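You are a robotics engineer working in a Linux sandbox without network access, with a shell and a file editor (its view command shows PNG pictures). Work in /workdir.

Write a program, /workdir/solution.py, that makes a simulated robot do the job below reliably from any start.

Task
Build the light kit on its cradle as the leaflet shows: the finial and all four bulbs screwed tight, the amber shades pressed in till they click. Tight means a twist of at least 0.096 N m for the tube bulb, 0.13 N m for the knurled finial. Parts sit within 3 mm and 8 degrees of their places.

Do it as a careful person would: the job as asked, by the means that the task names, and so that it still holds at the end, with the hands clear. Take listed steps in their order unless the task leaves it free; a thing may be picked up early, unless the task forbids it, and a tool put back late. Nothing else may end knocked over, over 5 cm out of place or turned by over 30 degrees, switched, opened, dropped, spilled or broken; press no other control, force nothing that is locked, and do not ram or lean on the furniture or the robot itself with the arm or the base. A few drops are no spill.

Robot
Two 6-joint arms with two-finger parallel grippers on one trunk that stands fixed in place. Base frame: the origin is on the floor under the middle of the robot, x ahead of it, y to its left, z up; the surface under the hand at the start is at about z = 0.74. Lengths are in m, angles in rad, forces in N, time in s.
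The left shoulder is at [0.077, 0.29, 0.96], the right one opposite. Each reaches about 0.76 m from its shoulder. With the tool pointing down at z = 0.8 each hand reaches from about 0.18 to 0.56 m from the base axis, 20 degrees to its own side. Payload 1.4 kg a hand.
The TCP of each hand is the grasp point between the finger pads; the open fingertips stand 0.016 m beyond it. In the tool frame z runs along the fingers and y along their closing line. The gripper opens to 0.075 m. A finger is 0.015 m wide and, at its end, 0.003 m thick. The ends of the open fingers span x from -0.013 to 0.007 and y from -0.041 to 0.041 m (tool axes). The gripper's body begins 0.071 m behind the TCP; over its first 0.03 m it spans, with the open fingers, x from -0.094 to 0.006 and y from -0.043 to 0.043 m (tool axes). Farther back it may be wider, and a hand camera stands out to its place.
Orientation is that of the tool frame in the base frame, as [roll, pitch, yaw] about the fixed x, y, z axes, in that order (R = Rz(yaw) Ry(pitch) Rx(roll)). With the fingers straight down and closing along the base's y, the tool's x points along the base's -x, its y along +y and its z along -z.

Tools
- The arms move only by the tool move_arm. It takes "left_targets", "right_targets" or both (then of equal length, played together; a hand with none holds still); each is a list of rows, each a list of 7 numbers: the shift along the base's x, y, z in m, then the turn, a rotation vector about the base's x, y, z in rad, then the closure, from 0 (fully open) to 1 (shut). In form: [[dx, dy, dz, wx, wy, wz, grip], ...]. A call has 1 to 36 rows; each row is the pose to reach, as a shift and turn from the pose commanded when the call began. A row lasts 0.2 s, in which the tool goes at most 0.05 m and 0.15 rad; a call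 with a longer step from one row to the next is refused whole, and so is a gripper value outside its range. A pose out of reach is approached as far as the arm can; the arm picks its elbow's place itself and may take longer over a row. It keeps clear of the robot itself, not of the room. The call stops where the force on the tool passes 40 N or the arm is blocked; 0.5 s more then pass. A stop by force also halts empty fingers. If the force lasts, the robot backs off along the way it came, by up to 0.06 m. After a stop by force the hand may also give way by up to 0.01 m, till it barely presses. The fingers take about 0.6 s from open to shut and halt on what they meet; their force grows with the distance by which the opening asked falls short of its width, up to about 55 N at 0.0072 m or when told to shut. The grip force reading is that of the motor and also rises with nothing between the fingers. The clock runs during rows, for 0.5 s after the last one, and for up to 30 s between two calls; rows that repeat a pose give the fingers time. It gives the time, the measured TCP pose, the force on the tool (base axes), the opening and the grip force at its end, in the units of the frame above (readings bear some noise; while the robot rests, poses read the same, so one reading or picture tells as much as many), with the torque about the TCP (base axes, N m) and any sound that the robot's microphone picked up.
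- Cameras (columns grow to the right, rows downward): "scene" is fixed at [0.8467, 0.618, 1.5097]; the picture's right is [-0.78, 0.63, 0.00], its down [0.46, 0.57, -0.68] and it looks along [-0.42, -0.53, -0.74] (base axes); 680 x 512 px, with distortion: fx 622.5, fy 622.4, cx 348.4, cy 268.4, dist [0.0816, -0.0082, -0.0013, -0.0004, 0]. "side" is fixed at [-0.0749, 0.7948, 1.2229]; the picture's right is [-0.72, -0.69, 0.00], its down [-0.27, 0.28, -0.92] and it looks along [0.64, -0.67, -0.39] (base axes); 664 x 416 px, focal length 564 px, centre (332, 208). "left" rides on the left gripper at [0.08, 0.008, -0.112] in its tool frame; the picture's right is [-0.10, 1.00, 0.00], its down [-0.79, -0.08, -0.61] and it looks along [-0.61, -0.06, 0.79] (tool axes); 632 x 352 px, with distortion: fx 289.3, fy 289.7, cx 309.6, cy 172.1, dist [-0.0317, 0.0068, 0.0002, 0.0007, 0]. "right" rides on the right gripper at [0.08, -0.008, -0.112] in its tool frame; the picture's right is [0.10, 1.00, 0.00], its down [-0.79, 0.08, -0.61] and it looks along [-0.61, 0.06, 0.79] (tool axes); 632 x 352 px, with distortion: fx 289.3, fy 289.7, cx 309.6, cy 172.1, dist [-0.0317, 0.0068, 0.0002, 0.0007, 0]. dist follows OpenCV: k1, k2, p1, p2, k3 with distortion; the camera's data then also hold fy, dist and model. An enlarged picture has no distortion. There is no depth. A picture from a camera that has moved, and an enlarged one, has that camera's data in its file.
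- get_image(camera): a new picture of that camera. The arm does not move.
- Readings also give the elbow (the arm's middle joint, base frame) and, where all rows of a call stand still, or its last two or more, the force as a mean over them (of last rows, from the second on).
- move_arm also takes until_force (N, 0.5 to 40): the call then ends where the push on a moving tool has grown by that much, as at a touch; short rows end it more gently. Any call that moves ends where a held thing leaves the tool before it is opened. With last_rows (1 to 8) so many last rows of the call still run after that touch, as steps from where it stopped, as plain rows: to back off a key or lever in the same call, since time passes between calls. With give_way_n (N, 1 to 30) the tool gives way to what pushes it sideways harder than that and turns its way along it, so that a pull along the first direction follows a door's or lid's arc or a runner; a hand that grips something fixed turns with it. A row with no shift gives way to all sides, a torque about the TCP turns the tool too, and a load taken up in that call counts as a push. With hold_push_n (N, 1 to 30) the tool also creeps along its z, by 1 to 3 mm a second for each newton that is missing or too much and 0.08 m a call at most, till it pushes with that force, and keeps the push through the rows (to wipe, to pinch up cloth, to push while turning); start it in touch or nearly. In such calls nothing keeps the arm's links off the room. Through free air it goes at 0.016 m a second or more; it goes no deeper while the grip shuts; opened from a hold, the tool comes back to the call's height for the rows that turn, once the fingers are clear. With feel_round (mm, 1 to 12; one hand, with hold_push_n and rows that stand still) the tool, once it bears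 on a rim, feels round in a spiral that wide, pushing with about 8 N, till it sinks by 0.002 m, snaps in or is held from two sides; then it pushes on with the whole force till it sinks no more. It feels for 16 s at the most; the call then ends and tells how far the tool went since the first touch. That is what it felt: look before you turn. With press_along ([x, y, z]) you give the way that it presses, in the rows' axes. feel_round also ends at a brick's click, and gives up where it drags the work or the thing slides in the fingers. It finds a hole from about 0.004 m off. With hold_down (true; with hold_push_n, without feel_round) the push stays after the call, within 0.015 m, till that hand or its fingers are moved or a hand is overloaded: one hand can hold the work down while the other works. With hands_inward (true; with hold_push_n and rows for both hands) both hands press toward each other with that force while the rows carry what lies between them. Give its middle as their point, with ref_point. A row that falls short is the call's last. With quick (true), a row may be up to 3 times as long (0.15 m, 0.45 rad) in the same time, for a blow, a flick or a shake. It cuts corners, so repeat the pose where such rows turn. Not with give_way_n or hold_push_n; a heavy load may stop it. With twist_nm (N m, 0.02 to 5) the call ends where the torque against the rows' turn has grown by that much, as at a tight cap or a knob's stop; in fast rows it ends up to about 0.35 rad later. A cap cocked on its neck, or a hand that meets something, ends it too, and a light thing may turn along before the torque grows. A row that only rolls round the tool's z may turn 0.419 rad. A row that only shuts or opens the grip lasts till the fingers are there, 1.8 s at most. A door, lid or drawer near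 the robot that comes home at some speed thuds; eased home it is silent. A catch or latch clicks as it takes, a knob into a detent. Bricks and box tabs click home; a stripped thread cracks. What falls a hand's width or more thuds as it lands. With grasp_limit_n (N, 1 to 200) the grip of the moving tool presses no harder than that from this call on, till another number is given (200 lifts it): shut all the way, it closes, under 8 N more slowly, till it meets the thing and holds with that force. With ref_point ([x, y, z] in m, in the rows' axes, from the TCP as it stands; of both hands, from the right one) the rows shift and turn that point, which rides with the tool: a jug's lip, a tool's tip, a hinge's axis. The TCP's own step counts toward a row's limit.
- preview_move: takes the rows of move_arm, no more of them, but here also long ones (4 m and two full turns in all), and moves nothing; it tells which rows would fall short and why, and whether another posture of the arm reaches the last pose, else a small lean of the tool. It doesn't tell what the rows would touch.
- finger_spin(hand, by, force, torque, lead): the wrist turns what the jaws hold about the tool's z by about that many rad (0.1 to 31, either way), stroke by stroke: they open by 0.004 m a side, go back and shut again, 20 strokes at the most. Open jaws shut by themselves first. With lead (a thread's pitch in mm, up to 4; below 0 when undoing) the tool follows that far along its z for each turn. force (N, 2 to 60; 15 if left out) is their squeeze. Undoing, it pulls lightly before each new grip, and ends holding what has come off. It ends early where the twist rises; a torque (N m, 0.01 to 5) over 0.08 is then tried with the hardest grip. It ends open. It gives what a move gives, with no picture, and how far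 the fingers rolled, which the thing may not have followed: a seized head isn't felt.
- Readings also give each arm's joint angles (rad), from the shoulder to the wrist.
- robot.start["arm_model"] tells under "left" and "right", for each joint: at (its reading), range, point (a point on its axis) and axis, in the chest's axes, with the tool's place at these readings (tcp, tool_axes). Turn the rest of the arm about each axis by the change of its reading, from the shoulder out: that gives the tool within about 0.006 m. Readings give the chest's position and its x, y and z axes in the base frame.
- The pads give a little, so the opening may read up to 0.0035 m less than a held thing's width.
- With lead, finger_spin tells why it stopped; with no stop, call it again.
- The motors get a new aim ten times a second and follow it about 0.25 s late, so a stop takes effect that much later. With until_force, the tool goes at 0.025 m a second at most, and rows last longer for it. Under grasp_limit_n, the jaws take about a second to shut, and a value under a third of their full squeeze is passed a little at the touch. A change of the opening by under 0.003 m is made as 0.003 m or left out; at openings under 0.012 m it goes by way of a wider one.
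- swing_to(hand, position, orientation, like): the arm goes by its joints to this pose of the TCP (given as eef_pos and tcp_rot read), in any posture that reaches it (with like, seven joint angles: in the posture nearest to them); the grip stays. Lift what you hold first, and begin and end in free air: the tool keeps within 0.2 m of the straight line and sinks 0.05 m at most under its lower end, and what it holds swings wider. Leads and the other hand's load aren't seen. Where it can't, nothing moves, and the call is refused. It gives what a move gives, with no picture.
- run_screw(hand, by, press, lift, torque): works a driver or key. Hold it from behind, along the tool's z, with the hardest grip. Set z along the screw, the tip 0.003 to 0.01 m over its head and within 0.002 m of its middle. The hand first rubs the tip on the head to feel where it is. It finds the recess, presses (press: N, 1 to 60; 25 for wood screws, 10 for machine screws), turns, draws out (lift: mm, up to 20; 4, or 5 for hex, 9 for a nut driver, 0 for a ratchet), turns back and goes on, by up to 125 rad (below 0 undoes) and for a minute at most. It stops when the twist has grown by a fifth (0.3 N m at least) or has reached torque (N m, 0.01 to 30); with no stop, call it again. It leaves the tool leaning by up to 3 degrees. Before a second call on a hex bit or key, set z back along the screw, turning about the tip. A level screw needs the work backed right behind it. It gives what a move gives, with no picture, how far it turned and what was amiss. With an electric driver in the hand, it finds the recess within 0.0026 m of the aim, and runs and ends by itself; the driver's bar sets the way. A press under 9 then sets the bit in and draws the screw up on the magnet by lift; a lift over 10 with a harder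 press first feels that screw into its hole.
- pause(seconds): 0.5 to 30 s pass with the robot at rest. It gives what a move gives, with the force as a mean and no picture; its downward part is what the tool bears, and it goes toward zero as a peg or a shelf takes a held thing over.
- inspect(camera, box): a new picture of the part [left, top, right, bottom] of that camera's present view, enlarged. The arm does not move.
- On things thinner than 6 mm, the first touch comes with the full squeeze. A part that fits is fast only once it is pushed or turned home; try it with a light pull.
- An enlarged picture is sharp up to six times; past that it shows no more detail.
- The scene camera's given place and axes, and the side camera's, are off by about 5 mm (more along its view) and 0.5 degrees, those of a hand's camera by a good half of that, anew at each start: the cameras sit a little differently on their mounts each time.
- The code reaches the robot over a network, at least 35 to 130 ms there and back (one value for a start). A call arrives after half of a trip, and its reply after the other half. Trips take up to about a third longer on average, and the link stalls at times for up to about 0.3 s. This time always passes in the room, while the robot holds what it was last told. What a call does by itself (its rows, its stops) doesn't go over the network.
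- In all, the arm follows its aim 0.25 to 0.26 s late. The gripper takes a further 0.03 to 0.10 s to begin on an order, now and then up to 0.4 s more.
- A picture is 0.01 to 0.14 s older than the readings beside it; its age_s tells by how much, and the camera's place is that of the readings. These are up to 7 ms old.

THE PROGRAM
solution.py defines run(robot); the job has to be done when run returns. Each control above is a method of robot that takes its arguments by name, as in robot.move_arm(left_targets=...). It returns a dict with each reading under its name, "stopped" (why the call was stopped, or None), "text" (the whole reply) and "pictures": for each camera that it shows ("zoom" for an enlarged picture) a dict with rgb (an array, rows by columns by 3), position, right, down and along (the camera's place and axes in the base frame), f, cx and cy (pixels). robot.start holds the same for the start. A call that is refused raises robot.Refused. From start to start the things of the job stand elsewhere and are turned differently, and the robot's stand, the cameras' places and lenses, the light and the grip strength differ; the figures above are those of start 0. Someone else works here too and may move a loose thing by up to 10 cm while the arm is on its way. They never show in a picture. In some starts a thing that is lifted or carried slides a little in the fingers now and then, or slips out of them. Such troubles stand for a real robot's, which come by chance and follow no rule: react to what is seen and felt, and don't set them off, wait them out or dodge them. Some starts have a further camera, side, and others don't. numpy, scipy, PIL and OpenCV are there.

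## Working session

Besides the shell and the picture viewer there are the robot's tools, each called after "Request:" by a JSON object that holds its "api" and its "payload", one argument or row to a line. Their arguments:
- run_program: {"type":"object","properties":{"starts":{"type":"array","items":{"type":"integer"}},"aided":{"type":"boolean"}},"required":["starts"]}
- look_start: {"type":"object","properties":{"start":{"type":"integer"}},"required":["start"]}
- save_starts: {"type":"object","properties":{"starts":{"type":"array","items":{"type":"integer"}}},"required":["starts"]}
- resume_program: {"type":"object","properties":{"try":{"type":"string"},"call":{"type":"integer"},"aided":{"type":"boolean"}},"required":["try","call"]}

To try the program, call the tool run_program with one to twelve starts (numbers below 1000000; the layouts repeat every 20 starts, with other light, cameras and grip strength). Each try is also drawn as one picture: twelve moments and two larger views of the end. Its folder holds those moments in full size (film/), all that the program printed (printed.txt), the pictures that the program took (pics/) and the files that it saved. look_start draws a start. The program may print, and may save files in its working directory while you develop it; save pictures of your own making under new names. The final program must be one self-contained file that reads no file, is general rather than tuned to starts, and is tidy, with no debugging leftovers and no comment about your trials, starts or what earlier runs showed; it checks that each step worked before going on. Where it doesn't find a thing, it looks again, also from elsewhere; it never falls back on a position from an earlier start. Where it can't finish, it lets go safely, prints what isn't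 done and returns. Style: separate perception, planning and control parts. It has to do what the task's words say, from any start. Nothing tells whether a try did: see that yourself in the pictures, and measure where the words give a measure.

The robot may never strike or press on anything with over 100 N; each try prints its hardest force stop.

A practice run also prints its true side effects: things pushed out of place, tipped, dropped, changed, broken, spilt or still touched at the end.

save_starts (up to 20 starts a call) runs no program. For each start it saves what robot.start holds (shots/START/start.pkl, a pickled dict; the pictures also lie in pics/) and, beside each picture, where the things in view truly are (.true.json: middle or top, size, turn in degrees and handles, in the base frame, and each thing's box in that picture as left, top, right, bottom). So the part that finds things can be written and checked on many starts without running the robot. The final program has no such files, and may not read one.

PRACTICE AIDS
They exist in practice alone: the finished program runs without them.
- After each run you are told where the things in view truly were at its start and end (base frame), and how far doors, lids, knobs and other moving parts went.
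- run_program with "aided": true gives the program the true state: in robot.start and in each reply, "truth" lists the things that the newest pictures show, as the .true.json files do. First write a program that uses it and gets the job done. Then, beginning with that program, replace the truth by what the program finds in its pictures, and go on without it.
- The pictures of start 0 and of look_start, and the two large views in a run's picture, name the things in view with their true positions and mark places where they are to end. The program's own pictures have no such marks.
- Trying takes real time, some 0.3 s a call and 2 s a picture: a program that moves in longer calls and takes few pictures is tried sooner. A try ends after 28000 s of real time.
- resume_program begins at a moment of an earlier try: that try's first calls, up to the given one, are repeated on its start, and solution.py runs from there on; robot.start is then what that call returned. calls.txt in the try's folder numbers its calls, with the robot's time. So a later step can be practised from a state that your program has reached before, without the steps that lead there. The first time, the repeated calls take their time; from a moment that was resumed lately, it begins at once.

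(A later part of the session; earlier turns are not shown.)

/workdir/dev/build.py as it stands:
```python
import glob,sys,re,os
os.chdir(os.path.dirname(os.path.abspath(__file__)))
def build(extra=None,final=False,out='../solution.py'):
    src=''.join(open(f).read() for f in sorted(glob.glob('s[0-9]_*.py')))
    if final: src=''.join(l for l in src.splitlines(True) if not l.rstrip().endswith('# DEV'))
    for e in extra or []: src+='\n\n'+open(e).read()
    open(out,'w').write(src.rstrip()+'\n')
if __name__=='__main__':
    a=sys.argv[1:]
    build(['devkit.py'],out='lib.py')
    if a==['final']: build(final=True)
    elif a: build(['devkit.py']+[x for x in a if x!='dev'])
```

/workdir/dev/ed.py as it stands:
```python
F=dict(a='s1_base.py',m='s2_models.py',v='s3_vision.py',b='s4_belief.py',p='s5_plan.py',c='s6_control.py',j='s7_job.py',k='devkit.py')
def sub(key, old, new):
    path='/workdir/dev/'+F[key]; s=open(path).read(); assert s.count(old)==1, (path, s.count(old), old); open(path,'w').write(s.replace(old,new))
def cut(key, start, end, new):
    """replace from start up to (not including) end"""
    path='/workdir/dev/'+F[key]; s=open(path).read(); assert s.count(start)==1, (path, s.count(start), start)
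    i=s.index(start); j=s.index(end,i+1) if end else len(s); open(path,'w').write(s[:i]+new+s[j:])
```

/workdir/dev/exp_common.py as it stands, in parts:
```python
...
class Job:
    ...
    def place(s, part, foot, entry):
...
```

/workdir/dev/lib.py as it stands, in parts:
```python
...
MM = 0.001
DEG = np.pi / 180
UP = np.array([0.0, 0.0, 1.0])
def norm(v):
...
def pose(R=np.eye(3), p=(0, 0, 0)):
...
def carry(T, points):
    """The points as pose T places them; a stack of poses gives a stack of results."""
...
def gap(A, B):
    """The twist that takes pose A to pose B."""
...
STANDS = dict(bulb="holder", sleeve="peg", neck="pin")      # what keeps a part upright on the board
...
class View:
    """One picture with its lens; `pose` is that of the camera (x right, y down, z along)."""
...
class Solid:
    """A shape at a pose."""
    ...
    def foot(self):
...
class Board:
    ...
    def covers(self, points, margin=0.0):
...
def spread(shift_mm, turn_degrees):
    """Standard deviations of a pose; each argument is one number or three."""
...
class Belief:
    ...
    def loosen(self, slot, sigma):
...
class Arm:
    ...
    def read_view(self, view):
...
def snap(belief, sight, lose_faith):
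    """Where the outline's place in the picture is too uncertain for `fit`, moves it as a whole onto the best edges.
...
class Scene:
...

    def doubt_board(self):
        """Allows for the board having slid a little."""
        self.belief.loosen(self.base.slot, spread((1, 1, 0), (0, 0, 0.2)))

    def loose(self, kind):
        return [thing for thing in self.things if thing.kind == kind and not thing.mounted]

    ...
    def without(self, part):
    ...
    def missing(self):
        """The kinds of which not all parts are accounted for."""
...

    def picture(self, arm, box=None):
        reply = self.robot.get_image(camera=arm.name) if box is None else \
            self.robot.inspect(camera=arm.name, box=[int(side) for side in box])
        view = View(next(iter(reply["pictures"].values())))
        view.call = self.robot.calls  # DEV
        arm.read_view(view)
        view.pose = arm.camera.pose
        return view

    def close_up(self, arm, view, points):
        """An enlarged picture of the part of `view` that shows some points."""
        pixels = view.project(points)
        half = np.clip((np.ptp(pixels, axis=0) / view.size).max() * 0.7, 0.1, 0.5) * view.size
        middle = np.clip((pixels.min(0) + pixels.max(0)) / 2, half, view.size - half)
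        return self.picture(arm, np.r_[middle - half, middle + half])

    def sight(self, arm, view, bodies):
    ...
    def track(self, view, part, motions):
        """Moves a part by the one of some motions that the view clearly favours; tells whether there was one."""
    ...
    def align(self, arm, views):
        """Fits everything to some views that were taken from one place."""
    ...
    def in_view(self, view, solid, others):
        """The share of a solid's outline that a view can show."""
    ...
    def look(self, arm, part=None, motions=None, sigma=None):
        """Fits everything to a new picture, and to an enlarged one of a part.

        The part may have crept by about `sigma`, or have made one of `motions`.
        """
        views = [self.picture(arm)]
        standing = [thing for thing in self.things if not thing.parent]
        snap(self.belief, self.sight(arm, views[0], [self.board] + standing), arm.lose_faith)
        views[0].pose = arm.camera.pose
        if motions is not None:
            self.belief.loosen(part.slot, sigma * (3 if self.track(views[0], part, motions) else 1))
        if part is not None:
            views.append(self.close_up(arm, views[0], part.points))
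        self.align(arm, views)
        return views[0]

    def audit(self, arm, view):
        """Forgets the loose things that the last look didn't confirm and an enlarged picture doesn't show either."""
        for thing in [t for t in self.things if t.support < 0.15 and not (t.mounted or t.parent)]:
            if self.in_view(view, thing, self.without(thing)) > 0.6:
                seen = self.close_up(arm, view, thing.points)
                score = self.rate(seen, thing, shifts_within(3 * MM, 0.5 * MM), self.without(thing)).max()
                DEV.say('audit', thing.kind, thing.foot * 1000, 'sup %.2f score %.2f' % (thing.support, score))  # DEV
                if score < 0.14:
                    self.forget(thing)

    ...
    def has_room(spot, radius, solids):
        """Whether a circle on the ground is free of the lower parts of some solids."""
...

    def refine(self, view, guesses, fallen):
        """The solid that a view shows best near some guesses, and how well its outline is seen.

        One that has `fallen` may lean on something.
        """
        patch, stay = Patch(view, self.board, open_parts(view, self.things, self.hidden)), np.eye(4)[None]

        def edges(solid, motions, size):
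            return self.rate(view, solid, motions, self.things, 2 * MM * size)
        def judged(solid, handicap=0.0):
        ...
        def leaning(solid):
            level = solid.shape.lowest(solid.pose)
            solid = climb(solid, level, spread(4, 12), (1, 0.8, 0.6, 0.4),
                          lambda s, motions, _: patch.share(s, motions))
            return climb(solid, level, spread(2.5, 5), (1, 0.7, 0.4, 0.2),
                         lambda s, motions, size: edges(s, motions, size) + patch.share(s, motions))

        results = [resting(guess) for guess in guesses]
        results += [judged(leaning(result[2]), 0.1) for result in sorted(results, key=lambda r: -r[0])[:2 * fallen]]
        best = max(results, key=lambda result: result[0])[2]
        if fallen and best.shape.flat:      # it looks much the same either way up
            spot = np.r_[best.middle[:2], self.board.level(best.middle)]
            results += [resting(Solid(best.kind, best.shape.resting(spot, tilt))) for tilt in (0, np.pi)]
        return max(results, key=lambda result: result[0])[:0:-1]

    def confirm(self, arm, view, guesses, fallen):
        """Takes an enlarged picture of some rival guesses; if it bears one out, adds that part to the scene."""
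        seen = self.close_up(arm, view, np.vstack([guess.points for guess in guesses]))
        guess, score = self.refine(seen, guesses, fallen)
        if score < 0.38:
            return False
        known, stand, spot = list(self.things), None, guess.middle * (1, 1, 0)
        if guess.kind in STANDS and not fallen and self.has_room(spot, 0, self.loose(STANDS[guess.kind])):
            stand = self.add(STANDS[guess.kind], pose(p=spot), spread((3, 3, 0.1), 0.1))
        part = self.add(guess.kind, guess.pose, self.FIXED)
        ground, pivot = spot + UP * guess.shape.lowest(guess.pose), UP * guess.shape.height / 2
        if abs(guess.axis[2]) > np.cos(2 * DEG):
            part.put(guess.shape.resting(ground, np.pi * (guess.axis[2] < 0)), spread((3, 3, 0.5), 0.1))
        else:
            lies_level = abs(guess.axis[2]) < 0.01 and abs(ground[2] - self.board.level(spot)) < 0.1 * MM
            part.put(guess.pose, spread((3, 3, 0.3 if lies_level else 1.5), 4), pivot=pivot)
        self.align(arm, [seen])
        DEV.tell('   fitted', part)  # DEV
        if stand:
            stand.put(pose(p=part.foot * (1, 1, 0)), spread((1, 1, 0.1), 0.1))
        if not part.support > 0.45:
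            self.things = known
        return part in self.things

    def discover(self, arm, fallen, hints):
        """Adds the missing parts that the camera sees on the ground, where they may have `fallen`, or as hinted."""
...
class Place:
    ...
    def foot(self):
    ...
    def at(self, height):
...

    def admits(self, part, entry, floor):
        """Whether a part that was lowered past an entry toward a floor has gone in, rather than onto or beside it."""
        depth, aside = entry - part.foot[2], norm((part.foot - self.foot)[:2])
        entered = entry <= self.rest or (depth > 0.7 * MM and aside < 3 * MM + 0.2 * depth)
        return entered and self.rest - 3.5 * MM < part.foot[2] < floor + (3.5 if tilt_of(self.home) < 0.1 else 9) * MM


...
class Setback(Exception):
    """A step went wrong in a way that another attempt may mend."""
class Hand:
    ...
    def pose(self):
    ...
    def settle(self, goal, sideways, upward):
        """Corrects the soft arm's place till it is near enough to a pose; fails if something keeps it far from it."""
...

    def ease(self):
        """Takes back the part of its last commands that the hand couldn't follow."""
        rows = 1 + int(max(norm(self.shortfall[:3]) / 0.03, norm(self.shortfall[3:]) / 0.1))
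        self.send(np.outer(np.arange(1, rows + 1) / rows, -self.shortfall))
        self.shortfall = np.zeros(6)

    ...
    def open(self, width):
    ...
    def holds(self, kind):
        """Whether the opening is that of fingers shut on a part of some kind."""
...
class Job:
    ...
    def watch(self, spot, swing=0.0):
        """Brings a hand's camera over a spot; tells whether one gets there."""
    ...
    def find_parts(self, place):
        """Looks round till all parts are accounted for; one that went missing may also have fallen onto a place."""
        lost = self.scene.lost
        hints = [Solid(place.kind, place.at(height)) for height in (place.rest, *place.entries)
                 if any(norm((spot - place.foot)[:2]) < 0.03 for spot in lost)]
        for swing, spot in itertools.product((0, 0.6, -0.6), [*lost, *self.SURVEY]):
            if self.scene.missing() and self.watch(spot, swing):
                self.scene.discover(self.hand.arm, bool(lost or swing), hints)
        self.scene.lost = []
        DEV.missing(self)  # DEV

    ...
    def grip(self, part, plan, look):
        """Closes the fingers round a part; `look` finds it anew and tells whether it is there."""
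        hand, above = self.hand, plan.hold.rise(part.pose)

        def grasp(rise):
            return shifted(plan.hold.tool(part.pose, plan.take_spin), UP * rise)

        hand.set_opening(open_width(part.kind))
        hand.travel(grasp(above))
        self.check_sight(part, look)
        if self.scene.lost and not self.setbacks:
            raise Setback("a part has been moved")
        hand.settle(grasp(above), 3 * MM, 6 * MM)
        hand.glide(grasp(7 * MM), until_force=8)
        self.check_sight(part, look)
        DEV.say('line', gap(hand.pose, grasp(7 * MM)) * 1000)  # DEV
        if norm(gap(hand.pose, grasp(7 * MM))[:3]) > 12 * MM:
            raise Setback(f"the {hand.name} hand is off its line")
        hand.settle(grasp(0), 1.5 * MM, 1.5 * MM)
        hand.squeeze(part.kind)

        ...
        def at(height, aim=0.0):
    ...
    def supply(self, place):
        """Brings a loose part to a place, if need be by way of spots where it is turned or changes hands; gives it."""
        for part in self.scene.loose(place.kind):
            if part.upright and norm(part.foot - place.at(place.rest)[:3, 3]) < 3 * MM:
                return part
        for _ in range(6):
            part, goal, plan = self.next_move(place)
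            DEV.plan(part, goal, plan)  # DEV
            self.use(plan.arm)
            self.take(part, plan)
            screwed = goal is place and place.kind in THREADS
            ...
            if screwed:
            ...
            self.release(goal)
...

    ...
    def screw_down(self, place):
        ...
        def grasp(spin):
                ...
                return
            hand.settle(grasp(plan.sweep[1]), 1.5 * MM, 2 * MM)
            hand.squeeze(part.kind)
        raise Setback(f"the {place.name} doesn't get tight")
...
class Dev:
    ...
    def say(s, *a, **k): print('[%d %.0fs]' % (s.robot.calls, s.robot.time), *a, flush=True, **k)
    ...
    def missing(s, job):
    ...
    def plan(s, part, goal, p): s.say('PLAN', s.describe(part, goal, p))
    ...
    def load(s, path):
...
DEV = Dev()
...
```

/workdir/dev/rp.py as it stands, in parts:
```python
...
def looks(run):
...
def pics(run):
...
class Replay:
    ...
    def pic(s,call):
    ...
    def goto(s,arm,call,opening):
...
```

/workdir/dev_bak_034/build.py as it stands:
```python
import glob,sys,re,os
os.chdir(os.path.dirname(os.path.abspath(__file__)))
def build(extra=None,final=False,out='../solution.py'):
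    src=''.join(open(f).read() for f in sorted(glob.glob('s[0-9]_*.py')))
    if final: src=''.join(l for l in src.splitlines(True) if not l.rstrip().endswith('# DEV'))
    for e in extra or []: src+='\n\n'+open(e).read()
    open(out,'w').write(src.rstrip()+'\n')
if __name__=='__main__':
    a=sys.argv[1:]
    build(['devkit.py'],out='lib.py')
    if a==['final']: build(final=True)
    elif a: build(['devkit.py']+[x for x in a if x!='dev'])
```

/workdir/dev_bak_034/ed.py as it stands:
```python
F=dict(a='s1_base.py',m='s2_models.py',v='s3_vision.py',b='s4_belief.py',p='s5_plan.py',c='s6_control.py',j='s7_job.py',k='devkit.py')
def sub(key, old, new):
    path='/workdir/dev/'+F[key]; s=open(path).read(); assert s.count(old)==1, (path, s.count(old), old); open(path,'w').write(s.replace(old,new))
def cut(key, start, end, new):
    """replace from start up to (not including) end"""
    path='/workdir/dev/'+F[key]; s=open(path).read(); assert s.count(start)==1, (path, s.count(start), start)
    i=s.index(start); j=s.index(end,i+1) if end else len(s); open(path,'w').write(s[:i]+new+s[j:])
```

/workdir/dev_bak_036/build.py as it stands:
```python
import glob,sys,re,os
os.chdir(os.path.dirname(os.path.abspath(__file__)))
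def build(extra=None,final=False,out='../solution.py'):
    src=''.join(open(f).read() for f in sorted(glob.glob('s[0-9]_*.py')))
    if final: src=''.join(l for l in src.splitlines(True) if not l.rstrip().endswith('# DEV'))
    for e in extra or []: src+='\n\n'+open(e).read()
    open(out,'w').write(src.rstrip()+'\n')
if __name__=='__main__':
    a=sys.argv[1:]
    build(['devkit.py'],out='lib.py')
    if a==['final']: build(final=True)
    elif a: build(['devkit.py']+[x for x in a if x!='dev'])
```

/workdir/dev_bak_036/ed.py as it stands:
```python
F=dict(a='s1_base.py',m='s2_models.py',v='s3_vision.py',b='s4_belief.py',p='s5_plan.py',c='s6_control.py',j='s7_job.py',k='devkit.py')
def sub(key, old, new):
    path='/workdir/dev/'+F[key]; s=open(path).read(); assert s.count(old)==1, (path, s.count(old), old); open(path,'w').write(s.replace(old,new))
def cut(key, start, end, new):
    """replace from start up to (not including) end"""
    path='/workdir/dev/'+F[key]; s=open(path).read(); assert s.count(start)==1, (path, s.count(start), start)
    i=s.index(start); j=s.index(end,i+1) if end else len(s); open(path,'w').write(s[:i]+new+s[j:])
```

View /workdir/tmp/a.png

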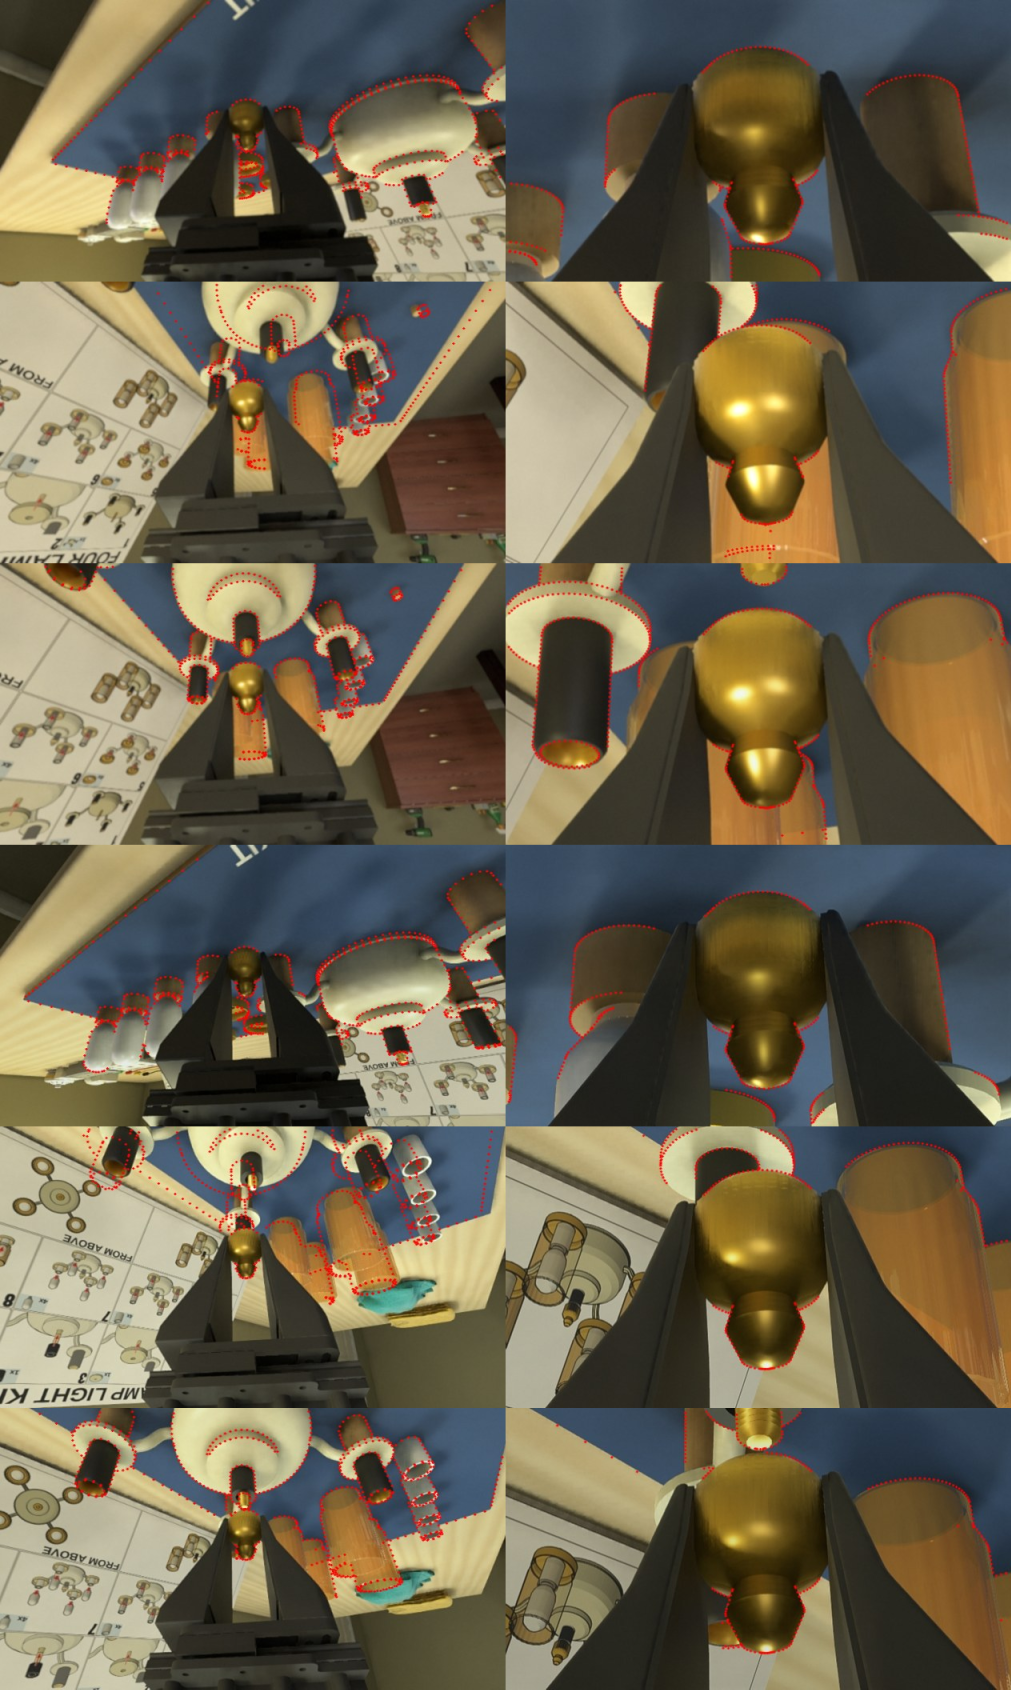

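```bash
cd /workdir/dev; cat > t87.py <<'E'
from rp import *
for run in ['036_start%d'%n for n in range(92,104)]:
    T={int(l.split()[0]):float(l.split()[1]) for l in open(f'/workdir/runs/{run}/calls.txt') if l[0].isdigit()}
    out=[]
    for L in looks(run):
        if len(L['calls'])==2:
            d=[json.load(open(pics(run)[c][:-4]+'.json')) for c in L['calls']]
            g=np.linalg.norm(np.array(d[0]['position'])-d[1]['position'])*1000; r=np.linalg.norm(np.array(d[0]['right'])-d[1]['right'])/DEG
            c=L['calls'][0]
            if g>0.7 or r>0.4: out.append('#%d %.1fmm %.1fdeg (%.1f %.1f)'%(L['n'],g,r,T[c-2]-T[c-3],T[c-1]-T[c-2]))
    print(run,out)
print(d[0].keys())
E
python3 t87.py
```

```text
036_start92 ['#37 1.0mm 0.0deg (1.9 1.6)', '#44 6.0mm 1.2deg (0.5 6.9)', '#58 0.7mm 0.1deg (5.7 2.0)', '#60 1.7mm 0.1deg (7.0 1.8)', '#74 1.1mm 0.0deg (0.2 4.3)', '#76 0.8mm 0.1deg (1.7 1.8)', '#81 0.8mm 0.0deg (6.7 5.6)', '#82 0.8mm 0.1deg (1.7 1.8)', '#83 2.2mm 0.1deg (1.9 1.6)', '#105 0.9mm 0.1deg (0.3 5.0)', '#145 1.4mm 0.4deg (1.1 4.2)', '#159 0.8mm 0.1deg (5.5 2.2)', '#160 0.7mm 0.1deg (5.5 2.3)', '#161 0.9mm 0.4deg (5.6 2.2)', '#172 0.8mm 0.0deg (5.4 2.5)', '#174 0.9mm 0.3deg (5.5 2.5)', '#184 1.0mm 0.1deg (1.4 0.9)', '#188 1.2mm 0.1deg (1.0 1.2)']
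036_start93 ['#36 1.4mm 0.1deg (0.3 4.0)', '#52 1.2mm 0.1deg (5.5 1.5)', '#55 0.5mm 0.5deg (5.5 1.4)', '#57 1.2mm 0.5deg (5.5 1.5)', '#58 0.8mm 0.2deg (5.5 1.5)', '#59 0.9mm 0.1deg (5.5 1.6)', '#62 0.7mm 0.1deg (0.3 5.7)', '#65 1.3mm 0.0deg (0.4 3.5)', '#128 0.7mm 0.0deg (1.1 4.0)', '#137 0.9mm 0.2deg (1.2 3.8)', '#159 1.2mm 0.1deg (0.4 3.3)', '#205 1.2mm 0.1deg (0.4 4.3)', '#222 1.0mm 0.2deg (0.6 4.1)']
036_start94 ['#30 1.1mm 0.1deg (0.8 3.8)', '#57 0.7mm 0.1deg (5.7 1.4)', '#63 1.1mm 0.1deg (5.5 1.3)', '#75 0.8mm 0.0deg (1.9 1.5)', '#78 0.7mm 0.1deg (1.9 0.7)', '#87 1.0mm 0.1deg (0.3 2.7)', '#94 1.6mm 0.2deg (0.9 1.2)', '#127 0.8mm 0.1deg (1.8 1.5)', '#132 1.2mm 0.0deg (0.2 4.3)', '#138 0.8mm 0.1deg (0.9 3.6)', '#149 0.9mm 0.1deg (2.1 0.8)', '#156 1.2mm 0.1deg (1.0 4.0)', '#160 1.1mm 0.1deg (0.9 4.0)', '#171 0.9mm 0.0deg (0.3 4.0)', '#174 1.2mm 0.3deg (5.4 2.0)', '#183 0.9mm 0.1deg (0.9 1.2)', '#188 1.2mm 0.1deg (5.4 2.3)', '#196 1.1mm 0.1deg (0.9 0.8)', '#202 1.0mm 0.0deg (0.2 5.1)', '#209 1.0mm 0.1deg (1.3 1.0)', '#213 1.3mm 0.1deg (1.6 2.4)', '#215 1.3mm 0.0deg (0.3 4.6)', '#222 0.9mm 0.1deg (1.0 1.1)', '#226 1.5mm 0.0deg (0.3 5.6)', '#230 0.7mm 0.1deg (3.5 0.8)', '#234 0.7mm 0.1deg (0.3 4.9)']
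036_start95 ['#56 0.7mm 0.1deg (5.4 1.2)', '#63 0.7mm 0.1deg (5.4 1.2)', '#64 0.7mm 0.0deg (5.6 1.2)', '#67 1.9mm 0.1deg (0.2 5.9)', '#83 1.1mm 0.2deg (1.5 1.8)', '#84 0.7mm 0.0deg (2.0 1.6)', '#86 1.2mm 0.1deg (0.4 2.7)', '#121 0.7mm 0.1deg (1.3 1.0)', '#139 1.4mm 0.1deg (0.2 3.6)', '#144 0.7mm 0.1deg (1.0 1.3)', '#152 1.4mm 0.2deg (1.0 3.6)', '#165 1.0mm 0.1deg (0.8 1.6)', '#170 0.9mm 0.1deg (1.0 4.0)', '#182 1.1mm 0.2deg (0.4 5.9)', '#188 1.2mm 0.1deg (5.4 2.2)', '#197 1.3mm 0.1deg (1.9 0.8)', '#200 1.3mm 0.1deg (1.8 0.8)', '#202 0.7mm 0.1deg (1.0 1.2)', '#206 0.8mm 0.1deg (5.4 2.3)', '#208 0.7mm 0.0deg (5.4 2.2)', '#210 1.0mm 0.1deg (0.2 6.4)', '#216 0.8mm 0.1deg (1.4 0.8)', '#227 1.0mm 0.1deg (2.1 1.0)', '#242 1.0mm 0.1deg (1.0 1.3)']
036_start96 ['#43 1.4mm 0.1deg (0.9 1.2)', '#47 3.5mm 0.7deg (0.4 5.7)', '#50 1.0mm 0.1deg (0.9 1.2)', '#61 1.7mm 0.2deg (1.0 5.1)', '#63 1.0mm 0.2deg (0.9 5.0)', '#73 0.8mm 0.1deg (1.0 1.1)', '#82 0.7mm 0.0deg (0.1 3.9)', '#84 0.7mm 0.1deg (1.6 1.7)', '#95 1.1mm 0.1deg (5.8 4.8)', '#113 1.0mm 0.1deg (1.8 0.8)', '#115 0.9mm 0.1deg (0.3 4.8)', '#120 0.9mm 0.0deg (1.0 1.2)', '#127 1.0mm 0.1deg (0.3 6.7)', '#128 1.7mm 0.3deg (0.2 3.4)', '#142 2.1mm 0.4deg (0.8 3.4)', '#155 0.7mm 0.0deg (0.2 4.8)', '#166 0.7mm 0.1deg (0.9 3.8)', '#178 1.9mm 0.1deg (5.7 1.5)', '#181 1.3mm 0.2deg (5.4 1.4)', '#185 0.7mm 0.1deg (1.6 1.6)', '#194 0.7mm 0.2deg (5.4 2.2)', '#210 1.0mm 0.1deg (0.3 5.7)', '#212 0.9mm 0.1deg (1.4 1.6)', '#228 1.1mm 0.1deg (1.0 1.2)', '#235 1.3mm 0.0deg (0.7 4.4)', '#242 1.0mm 0.1deg (0.9 1.2)']
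036_start97 ['#33 0.7mm 0.1deg (0.3 4.0)', '#35 1.3mm 0.0deg (1.0 1.2)', '#51 0.8mm 0.1deg (5.5 2.0)', '#55 1.1mm 0.2deg (5.5 1.7)', '#75 2.2mm 0.4deg (0.3 4.3)', '#78 1.2mm 0.0deg (1.0 1.2)', '#84 1.2mm 0.2deg (0.4 4.2)', '#94 10.5mm 1.5deg (0.5 3.9)']
036_start98 ['#33 1.3mm 0.2deg (0.5 4.3)', '#34 1.0mm 0.1deg (0.3 2.1)', '#36 1.8mm 0.1deg (0.2 3.9)', '#41 1.0mm 0.0deg (0.8 1.3)', '#50 1.1mm 0.0deg (0.3 3.4)', '#142 1.7mm 0.1deg (2.0 1.6)', '#144 0.8mm 0.1deg (0.4 1.8)', '#146 1.3mm 0.2deg (1.0 1.2)', '#150 1.2mm 0.0deg (1.0 3.5)', '#151 0.8mm 0.1deg (1.0 3.4)', '#161 1.0mm 0.0deg (0.3 6.1)', '#163 1.5mm 0.2deg (1.8 1.8)', '#164 0.7mm 0.2deg (0.7 8.3)', '#165 1.3mm 0.2deg (2.0 0.9)', '#183 1.0mm 0.2deg (0.6 5.6)', '#184 0.9mm 0.2deg (0.6 3.0)', '#185 1.6mm 0.2deg (1.6 1.3)', '#191 0.9mm 0.1deg (5.5 1.9)', '#196 1.3mm 0.2deg (1.9 2.6)', '#197 1.7mm 0.2deg (7.1 3.1)', '#206 0.7mm 0.1deg (5.5 2.2)', '#218 1.0mm 0.0deg (0.3 3.1)', '#223 0.8mm 0.0deg (1.4 1.6)', '#235 1.5mm 0.0deg (0.5 5.3)', '#244 1.0mm 0.1deg (2.1 2.5)']
036_start99 ['#45 0.7mm 0.1deg (1.8 1.5)', '#52 1.6mm 0.1deg (5.4 1.5)', '#82 1.2mm 0.1deg (1.8 1.5)', '#90 0.9mm 0.1deg (0.3 2.2)', '#92 1.3mm 0.2deg (0.3 2.1)', '#93 0.9mm 0.1deg (0.1 3.2)', '#98 1.5mm 0.2deg (0.3 3.5)', '#99 0.9mm 0.0deg (1.4 1.7)', '#105 0.8mm 0.1deg (1.1 0.8)', '#108 1.0mm 0.1deg (0.3 2.6)', '#119 1.0mm 0.0deg (0.3 2.5)', '#125 1.1mm 0.1deg (0.9 1.2)']
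036_start100 ['#5 0.9mm 0.1deg (0.2 3.6)', '#61 1.6mm 0.2deg (5.4 1.0)', '#79 1.0mm 0.1deg (1.9 1.6)', '#92 1.3mm 0.1deg (0.3 5.4)', '#103 0.7mm 0.0deg (1.0 1.2)', '#132 0.7mm 0.1deg (0.2 6.7)', '#133 1.7mm 0.1deg (0.2 3.5)', '#143 0.8mm 0.1deg (0.9 3.7)', '#150 1.9mm 0.1deg (1.0 3.6)', '#151 1.0mm 0.1deg (1.0 3.6)', '#156 1.4mm 0.2deg (0.5 1.9)', '#157 0.8mm 0.1deg (1.4 1.6)', '#169 1.0mm 0.1deg (1.0 4.1)', '#172 0.7mm 0.1deg (0.3 3.5)', '#183 0.9mm 0.1deg (5.4 2.0)', '#200 1.5mm 0.1deg (0.3 3.6)', '#219 1.3mm 0.1deg (1.0 1.2)', '#243 0.7mm 0.1deg (2.0 2.4)']
036_start101 ['#57 1.2mm 0.2deg (5.7 1.5)', '#62 0.8mm 0.1deg (5.4 1.4)', '#64 0.8mm 0.1deg (5.7 1.4)', '#74 1.4mm 0.1deg (0.2 4.4)', '#80 1.4mm 0.1deg (0.2 2.8)', '#95 0.7mm 0.0deg (1.8 1.6)', '#104 0.8mm 0.1deg (2.0 0.8)', '#106 0.7mm 0.1deg (0.3 5.9)', '#110 0.8mm 0.1deg (2.0 0.8)', '#111 1.2mm 0.1deg (1.0 1.2)', '#114 0.8mm 0.0deg (1.8 1.6)', '#166 1.6mm 0.3deg (0.9 3.9)', '#177 0.9mm 0.1deg (1.7 2.7)', '#191 1.0mm 0.0deg (0.9 4.2)', '#203 0.7mm 0.1deg (5.4 2.1)', '#207 0.9mm 0.1deg (5.4 2.0)']
036_start102 ['#38 1.2mm 0.1deg (1.8 1.6)', '#45 1.0mm 0.2deg (6.7 0.7)', '#46 1.2mm 0.2deg (0.7 0.8)', '#50 1.7mm 0.5deg (0.7 1.3)', '#66 0.8mm 0.0deg (1.7 1.6)', '#69 1.3mm 0.1deg (0.9 1.2)', '#73 1.2mm 0.2deg (0.3 5.0)', '#92 1.2mm 0.1deg (0.8 1.9)', '#98 0.7mm 0.0deg (1.6 1.8)', '#113 1.0mm 0.1deg (0.4 2.6)', '#114 0.9mm 0.0deg (0.9 1.2)', '#117 1.7mm 0.2deg (2.1 1.8)', '#118 1.6mm 0.0deg (0.5 4.7)', '#119 1.2mm 0.1deg (1.9 1.1)', '#120 1.6mm 0.1deg (1.4 1.0)', '#126 1.4mm 0.3deg (0.9 3.8)', '#130 0.9mm 0.1deg (1.0 4.0)', '#148 1.0mm 0.1deg (0.9 4.3)', '#152 0.8mm 0.1deg (1.0 4.2)', '#155 1.6mm 0.3deg (1.9 1.6)', '#158 0.8mm 0.1deg (0.9 0.7)', '#182 0.9mm 0.1deg (5.4 2.2)', '#183 1.0mm 0.1deg (5.4 2.2)', '#185 0.9mm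 0.1deg (7.4 0.9)', '#199 1.5mm 0.0deg (0.6 4.8)', '#226 0.9mm 0.1deg (0.3 4.6)']
036_start103 ['#40 0.9mm 0.2deg (0.2 4.2)', '#46 0.8mm 0.0deg (1.8 1.6)', '#55 1.1mm 0.1deg (0.8 1.5)', '#69 1.7mm 0.1deg (0.7 5.4)', '#95 0.9mm 0.1deg (1.8 1.5)', '#107 0.7mm 0.0deg (1.8 1.5)', '#108 0.9mm 0.0deg (0.4 5.4)', '#111 1.1mm 0.0deg (0.3 5.6)', '#112 1.1mm 0.1deg (0.9 1.9)', '#119 1.2mm 0.1deg (1.8 1.6)', '#120 1.6mm 0.0deg (0.2 4.4)', '#125 1.0mm 0.1deg (0.2 4.9)', '#130 0.8mm 0.0deg (0.9 1.2)', '#133 1.0mm 0.0deg (1.7 1.6)', '#140 1.1mm 0.0deg (1.4 3.4)', '#150 1.6mm 0.2deg (1.0 3.4)', '#169 1.4mm 0.1deg (1.0 4.0)', '#171 1.0mm 0.0deg (0.2 7.6)', '#172 1.1mm 0.1deg (0.2 3.7)', '#184 1.7mm 0.3deg (5.4 2.0)', '#187 1.4mm 0.2deg (1.8 1.5)', '#197 0.8mm 0.1deg (5.4 2.2)', '#198 1.4mm 0.2deg (5.4 2.2)', '#216 1.0mm 0.1deg (1.7 0.8)', '#218 0.8mm 0.1deg (0.2 3.1)', '#219 1.0mm 0.1deg (1.4 2.4)', '#228 0.8mm 0.1deg (2.1 2.3)', '#238 1.9mm 0.2deg (0.3 15.6)', '#242 0.9mm 0.1deg (2.8 0.7)', '#248 2.2mm 0.2deg (1.3 1.7)', '#251 1.2mm 0.1deg (4.4 6.1)', '#253 1.0mm 0.1deg (1.6 1.7)']
dict_keys(['position', 'right', 'down', 'along', 'f', 'cx', 'cy', 'fy', 'dist', 'model', 'age_s'])
```

```bash
cd /workdir/dev; cat > e2.py <<'E'
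from ed import *
cut('b','''    def picture(self, arm, box=None):''','''    def close_up(''','''    def picture(self, arm, box=None):
        """A view from a hand's camera; it is taken again if the hand was still moving."""
        for _ in range(3):
            before = arm.joints.reading
            reply = self.robot.get_image(camera=arm.name) if box is None else \\
                self.robot.inspect(camera=arm.name, box=[int(side) for side in box])
            view = View(next(iter(reply["pictures"].values())))
            view.call = self.robot.calls  # DEV
            arm.read_view(view)
            if norm(gap(before, arm.joints.reading)[:3]) < 1.5 * MM:
                break
            DEV.say('moving', norm(gap(before, arm.joints.reading)[:3]) * 1000)  # DEV
        view.pose = arm.camera.pose
        return view

''')
cut('b','''    def doubt_board(self):''','''    def loose(self, kind):''','''    def doubt_board(self, shift_mm=1):
        """Allows for the board having slid."""
        self.belief.loosen(self.base.slot, shift_mm * spread((1, 1, 0), (0, 0, 0.2)))

    def lose_faith(self, arm):
        """Allows for things lying far from where an arm's camera expects them."""
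        arm.lose_faith()
        self.doubt_board(8)

    @property
    def astray(self):
        """Whether the last look confirmed next to nothing of the many things that it should have shown."""
        supports = [thing.support for thing in self.things if thing.support >= 0 and not thing.parent]
        return len(supports) >= 6 and np.mean(supports) < 0.2

''')
cut('b','''        views = [self.picture(arm)]
        standing =''','''    def audit(''','''        standing = [self.board] + [thing for thing in self.things if not thing.parent]
        for _ in range(3):
            views = [self.picture(arm)]
            snap(self.belief, self.sight(arm, views[0], standing), lambda: self.lose_faith(arm))
            views[0].pose = arm.camera.pose
            if motions is not None:
                self.belief.loosen(part.slot, sigma * (3 if self.track(views[0], part, motions) else 1))
            if part is not None:
                views.append(self.close_up(arm, views[0], part.points))
            self.align(arm, views)
            if not self.astray:
                break
            DEV.say('ASTRAY')  # DEV
            self.lose_faith(arm)
        return views[0]

''')
sub('b','''            if self.in_view(view, thing, self.without(thing)) > 0.6:''','''            if not self.astray and self.in_view(view, thing, self.without(thing)) > 0.6:''')
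# leaning needs something to lean on
sub('b','''    def refine(self, view, guesses, fallen):''','''    def has_prop(self, solid):
        """Whether a solid is near something on which it could lean."""
        def spine(thing):
            return carry(thing.pose, np.outer(np.linspace(0, thing.shape.height, 8), UP))

        return not self.board.covers(solid.points).all() or any(
            norm(spine(solid)[:, None] - spine(other)).min() < solid.shape.radius + other.shape.radius + 5 * MM
            for other in self.things)

    def refine(self, view, guesses, fallen):''')
sub('b','''        results += [judged(leaning(result[2]), 0.1) for result in sorted(results, key=lambda r: -r[0])[:2 * fallen]]
''','''        leant = [leaning(result[2]) for result in sorted(results, key=lambda r: -r[0])[:2 * fallen]]
        results += [judged(solid, 0.1 if self.has_prop(solid) else 0.3) for solid in leant]
''')
sub('b','''        if guess.kind in STANDS and not fallen and self.has_room(spot, 0, self.loose(STANDS[guess.kind])):
''','''        on_stand = guess.kind in STANDS and guess.upright and guess.foot[2] < 0.01 and \\
            (guess.kind == "bulb" or not fallen)
        if on_stand and self.has_room(spot, 0, self.loose(STANDS[guess.kind])):
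''')
cut('j','''        lost = self.scene.lost
        hints =''','''        self.scene.lost = []
        DEV.missing''','''        lost = self.scene.lost
        hints = [Solid(place.kind, place.at(height)) for height in {place.foot[2], place.rest, *place.entries}
                 if any(norm((spot - place.foot)[:2]) < 0.03 for spot in lost)]
        for fallen, swing, spot in itertools.product({bool(lost), True}, (0, 0.6, -0.6), [*lost, *self.SURVEY]):
            if self.scene.missing() and self.watch(spot, swing):
                self.scene.discover(self.hand.arm, fallen, hints)
''')
sub('j','''        for fallen, swing, spot in itertools.product({bool(lost), True}, (0, 0.6, -0.6), [*lost, *self.SURVEY]):
''','''        rounds = itertools.product([True] if lost else [False, True], (0, 0.6, -0.6), [*lost, *self.SURVEY])
        for fallen, swing, spot in rounds:
''')
sub('j','''            if part.upright and norm(part.foot - place.at(place.rest)[:3, 3]) < 3 * MM:
                return part''','''            if place.holds(part):
                return part''')
sub('p','''    def admits(self, part, entry, floor):''','''    def holds(self, part):
        """Whether a part sits here already, home or not."""
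        return part.upright and norm(part.foot - self.at(np.clip(part.foot[2], self.foot[2], self.rest))[:3, 3]) < 3 * MM

    def admits(self, part, entry, floor):''')
sub('j','''        if norm(gap(hand.pose, grasp(7 * MM))[:3]) > 12 * MM:
            raise Setback(f"the {hand.name} hand is off its line")
''','''        hand.check_line(grasp(7 * MM))
''')
sub('j','''            hand.settle(grasp(plan.sweep[1]), 1.5 * MM, 2 * MM)
''','''            hand.check_line(grasp(plan.sweep[1]))
            hand.settle(grasp(plan.sweep[1]), 1.5 * MM, 2 * MM)
''')
sub('c','''    def ease(self):''','''    def check_line(self, goal):
        """Fails if the hand is too far from a pose to go straight there with a part between its open fingers."""
        if norm(gap(self.pose, goal)[:3]) > 12 * MM:
            raise Setback(f"the {self.name} hand is off its line")

    def ease(self):''')
E
PYTHONPATH=. python3 e2.py; python3 build.py > /dev/null; awk 'length>120 && !/# DEV/ {print FILENAME": "FNR}' s[1-7]*.py
cat > t88.py <<'E'
from rp import *
run='036_start97'
print(sorted(os.path.basename(p) for p in glob.glob(f'../runs/{run}/ck*.pkl')))
DEV.robot=None
job=DEV.load(f'../runs/{run}/ck0262.pkl'); sc=job.scene; arm=sc.arms['left']
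class Same(Replay):
    def get_image(s,**k): return dict(pictures=dict(a=s.pic(s.c)))
    def inspect(s,**k): return dict(pictures=dict(a=s.pic(s.c+1)))
r=Same(run,job); os.chdir('/workdir/tmp'); DEV.verbose=2
for L in looks(run):
    if L['n'] in (61,62,66,75):
        r.c=L['calls'][0]; r.goto(arm,r.c,L['hands'][0][1])
        sc.look(arm,sc.things[0] if len(L['calls'])==2 else None); print(L['n'],sc.astray,gap(job.scene.base.pose,pose(p=(-.523,-.16,-.749)))*1000)
E
python3 t88.py
```

```text
s5_plan.py: 44
['ck0083.pkl', 'ck0109.pkl', 'ck0260.pkl', 'ck0266.pkl', 'ck0282.pkl', 'ck0291.pkl', 'ck0316.pkl', 'ck0391.pkl', 'ck0434.pkl']Traceback (most recent call last):
  File "/workdir/dev/t88.py", line 5, in <module>
    job=DEV.load(f'../runs/{run}/ck0262.pkl'); sc=job.scene; arm=sc.arms['left']
  File "/workdir/dev/lib.py", line 2445, in load
    obj, calls, s.n = U(open(path, 'rb')).load()
                        ~~~~^^^^^^^^^^^^
FileNotFoundError: [Errno 2] No such file or directory: '../runs/036_start97/ck0262.pkl'
```

```bash
cd /workdir/dev; cat > e3.py <<'E'
from ed import *
sub('p','''        return part.upright and norm(part.foot - self.at(np.clip(part.foot[2], self.foot[2], self.rest))[:3, 3]) < 3 * MM
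''','''        nearest = self.at(np.clip(part.foot[2], self.foot[2], self.rest))[:3, 3]
        return part.upright and norm(part.foot - nearest) < 3 * MM
''')
E
PYTHONPATH=. python3 e3.py; python3 build.py >/dev/null; sed -i 's/ck0262/ck0260/' t88.py; python3 t88.py; echo ---- from before the drag; sed -e 's/ck0260/ck0109/' -e 's/(61,62,66,75)/(60,61,62,66,75)/' t88.py > t89.py; python3 t89.py
```

```text
['ck0083.pkl', 'ck0109.pkl', 'ck0260.pkl', 'ck0266.pkl', 'ck0282.pkl', 'ck0291.pkl', 'ck0316.pkl', 'ck0391.pkl', 'ck0434.pkl']
[263 0s] SURPRISE 25 [22 20] [5.13 5.84]
[263 0s] look 61 left 1236 pts 0.35 bulb0.03
61 False [ 25.92 -32.33   0.84   0.03  -0.52  15.89]
[269 0s] look 62 left 1040 pts 0.78
62 False [ 30.26 -45.66   0.55   0.12  -0.6   32.99]
[279 0s] look 63 left 1159 pts 0.79
66 False [ 32.91 -46.85   0.92   0.12  -0.49  34.35]
[310 0s] SURPRISE 364 [-6 46] [1.38 1.36]
[310 0s] moving 2.9194104966738768
[310 0s] look 64 left 1083 pts 0.10 sleeve0.04 sleeve0.05 cup0.00 shade0.23 shade0.07 sleeve0.00 sleeve0.00 shade0.10
[310 0s] ASTRAY
[310 0s] moving 2.9194104966738768
[310 0s] moving 2.9194104966738768
[310 0s] look 65 left 1045 pts 0.14 sleeve0.05 sleeve0.07 cup0.00 shade0.05 sleeve0.09 sleeve0.18
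[310 0s] ASTRAY
[310 0s] moving 2.9194104966738768
[310 0s] moving 2.9194104966738768
[310 0s] look 66 left 1057 pts 0.17 shade0.12 shade0.04 shade0.18
75 False [ 28.26 -33.99   0.94   0.12  -0.45  21.44]
---- from before the drag
['ck0083.pkl', 'ck0109.pkl', 'ck0260.pkl', 'ck0266.pkl', 'ck0282.pkl', 'ck0291.pkl', 'ck0316.pkl', 'ck0391.pkl', 'ck0434.pkl']
[250 0s] SURPRISE 54 [-18  -8] [1.97 1.53]
[250 0s] look 42 left 1074 pts 0.67
60 False [  9.71 -30.92   1.75   0.05   0.27  22.43]
[263 0s] SURPRISE 12 [16 16] [6.56 5.57]
[263 0s] look 43 left 1185 pts 0.53
61 False [ 37.34 -43.79   1.76   0.04   0.31  28.49]
[269 0s] look 44 left 1060 pts 0.75 finial0.00
62 False [ 41.18 -51.12   1.37   0.22   0.17  41.37]
[279 0s] look 45 left 1081 pts 0.70
66 False [ 42.28 -51.66   2.09   0.19   0.49  40.44]
[310 0s] SURPRISE 289 [-4 44] [1.59 1.64]
[310 0s] moving 2.9194104966738768
[310 0s] look 46 left 1093 pts 0.15 sleeve0.23 cup0.00 shade0.12 shade0.03 sleeve0.00 sleeve0.07 shade0.19
[310 0s] ASTRAY
[310 0s] moving 2.9194104966738768
[310 0s] moving 2.9194104966738768
[310 0s] look 47 left 1077 pts 0.12 sleeve0.14 shade0.02 shade0.04 sleeve0.05 shade0.11
[310 0s] ASTRAY
[310 0s] moving 2.9194104966738768
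[310 0s] moving 2.9194104966738768
[310 0s] look 48 left 1026 pts 0.23 shade0.07
75 False [ 42.29 -48.46   2.18   0.13   0.51  32.71]
```

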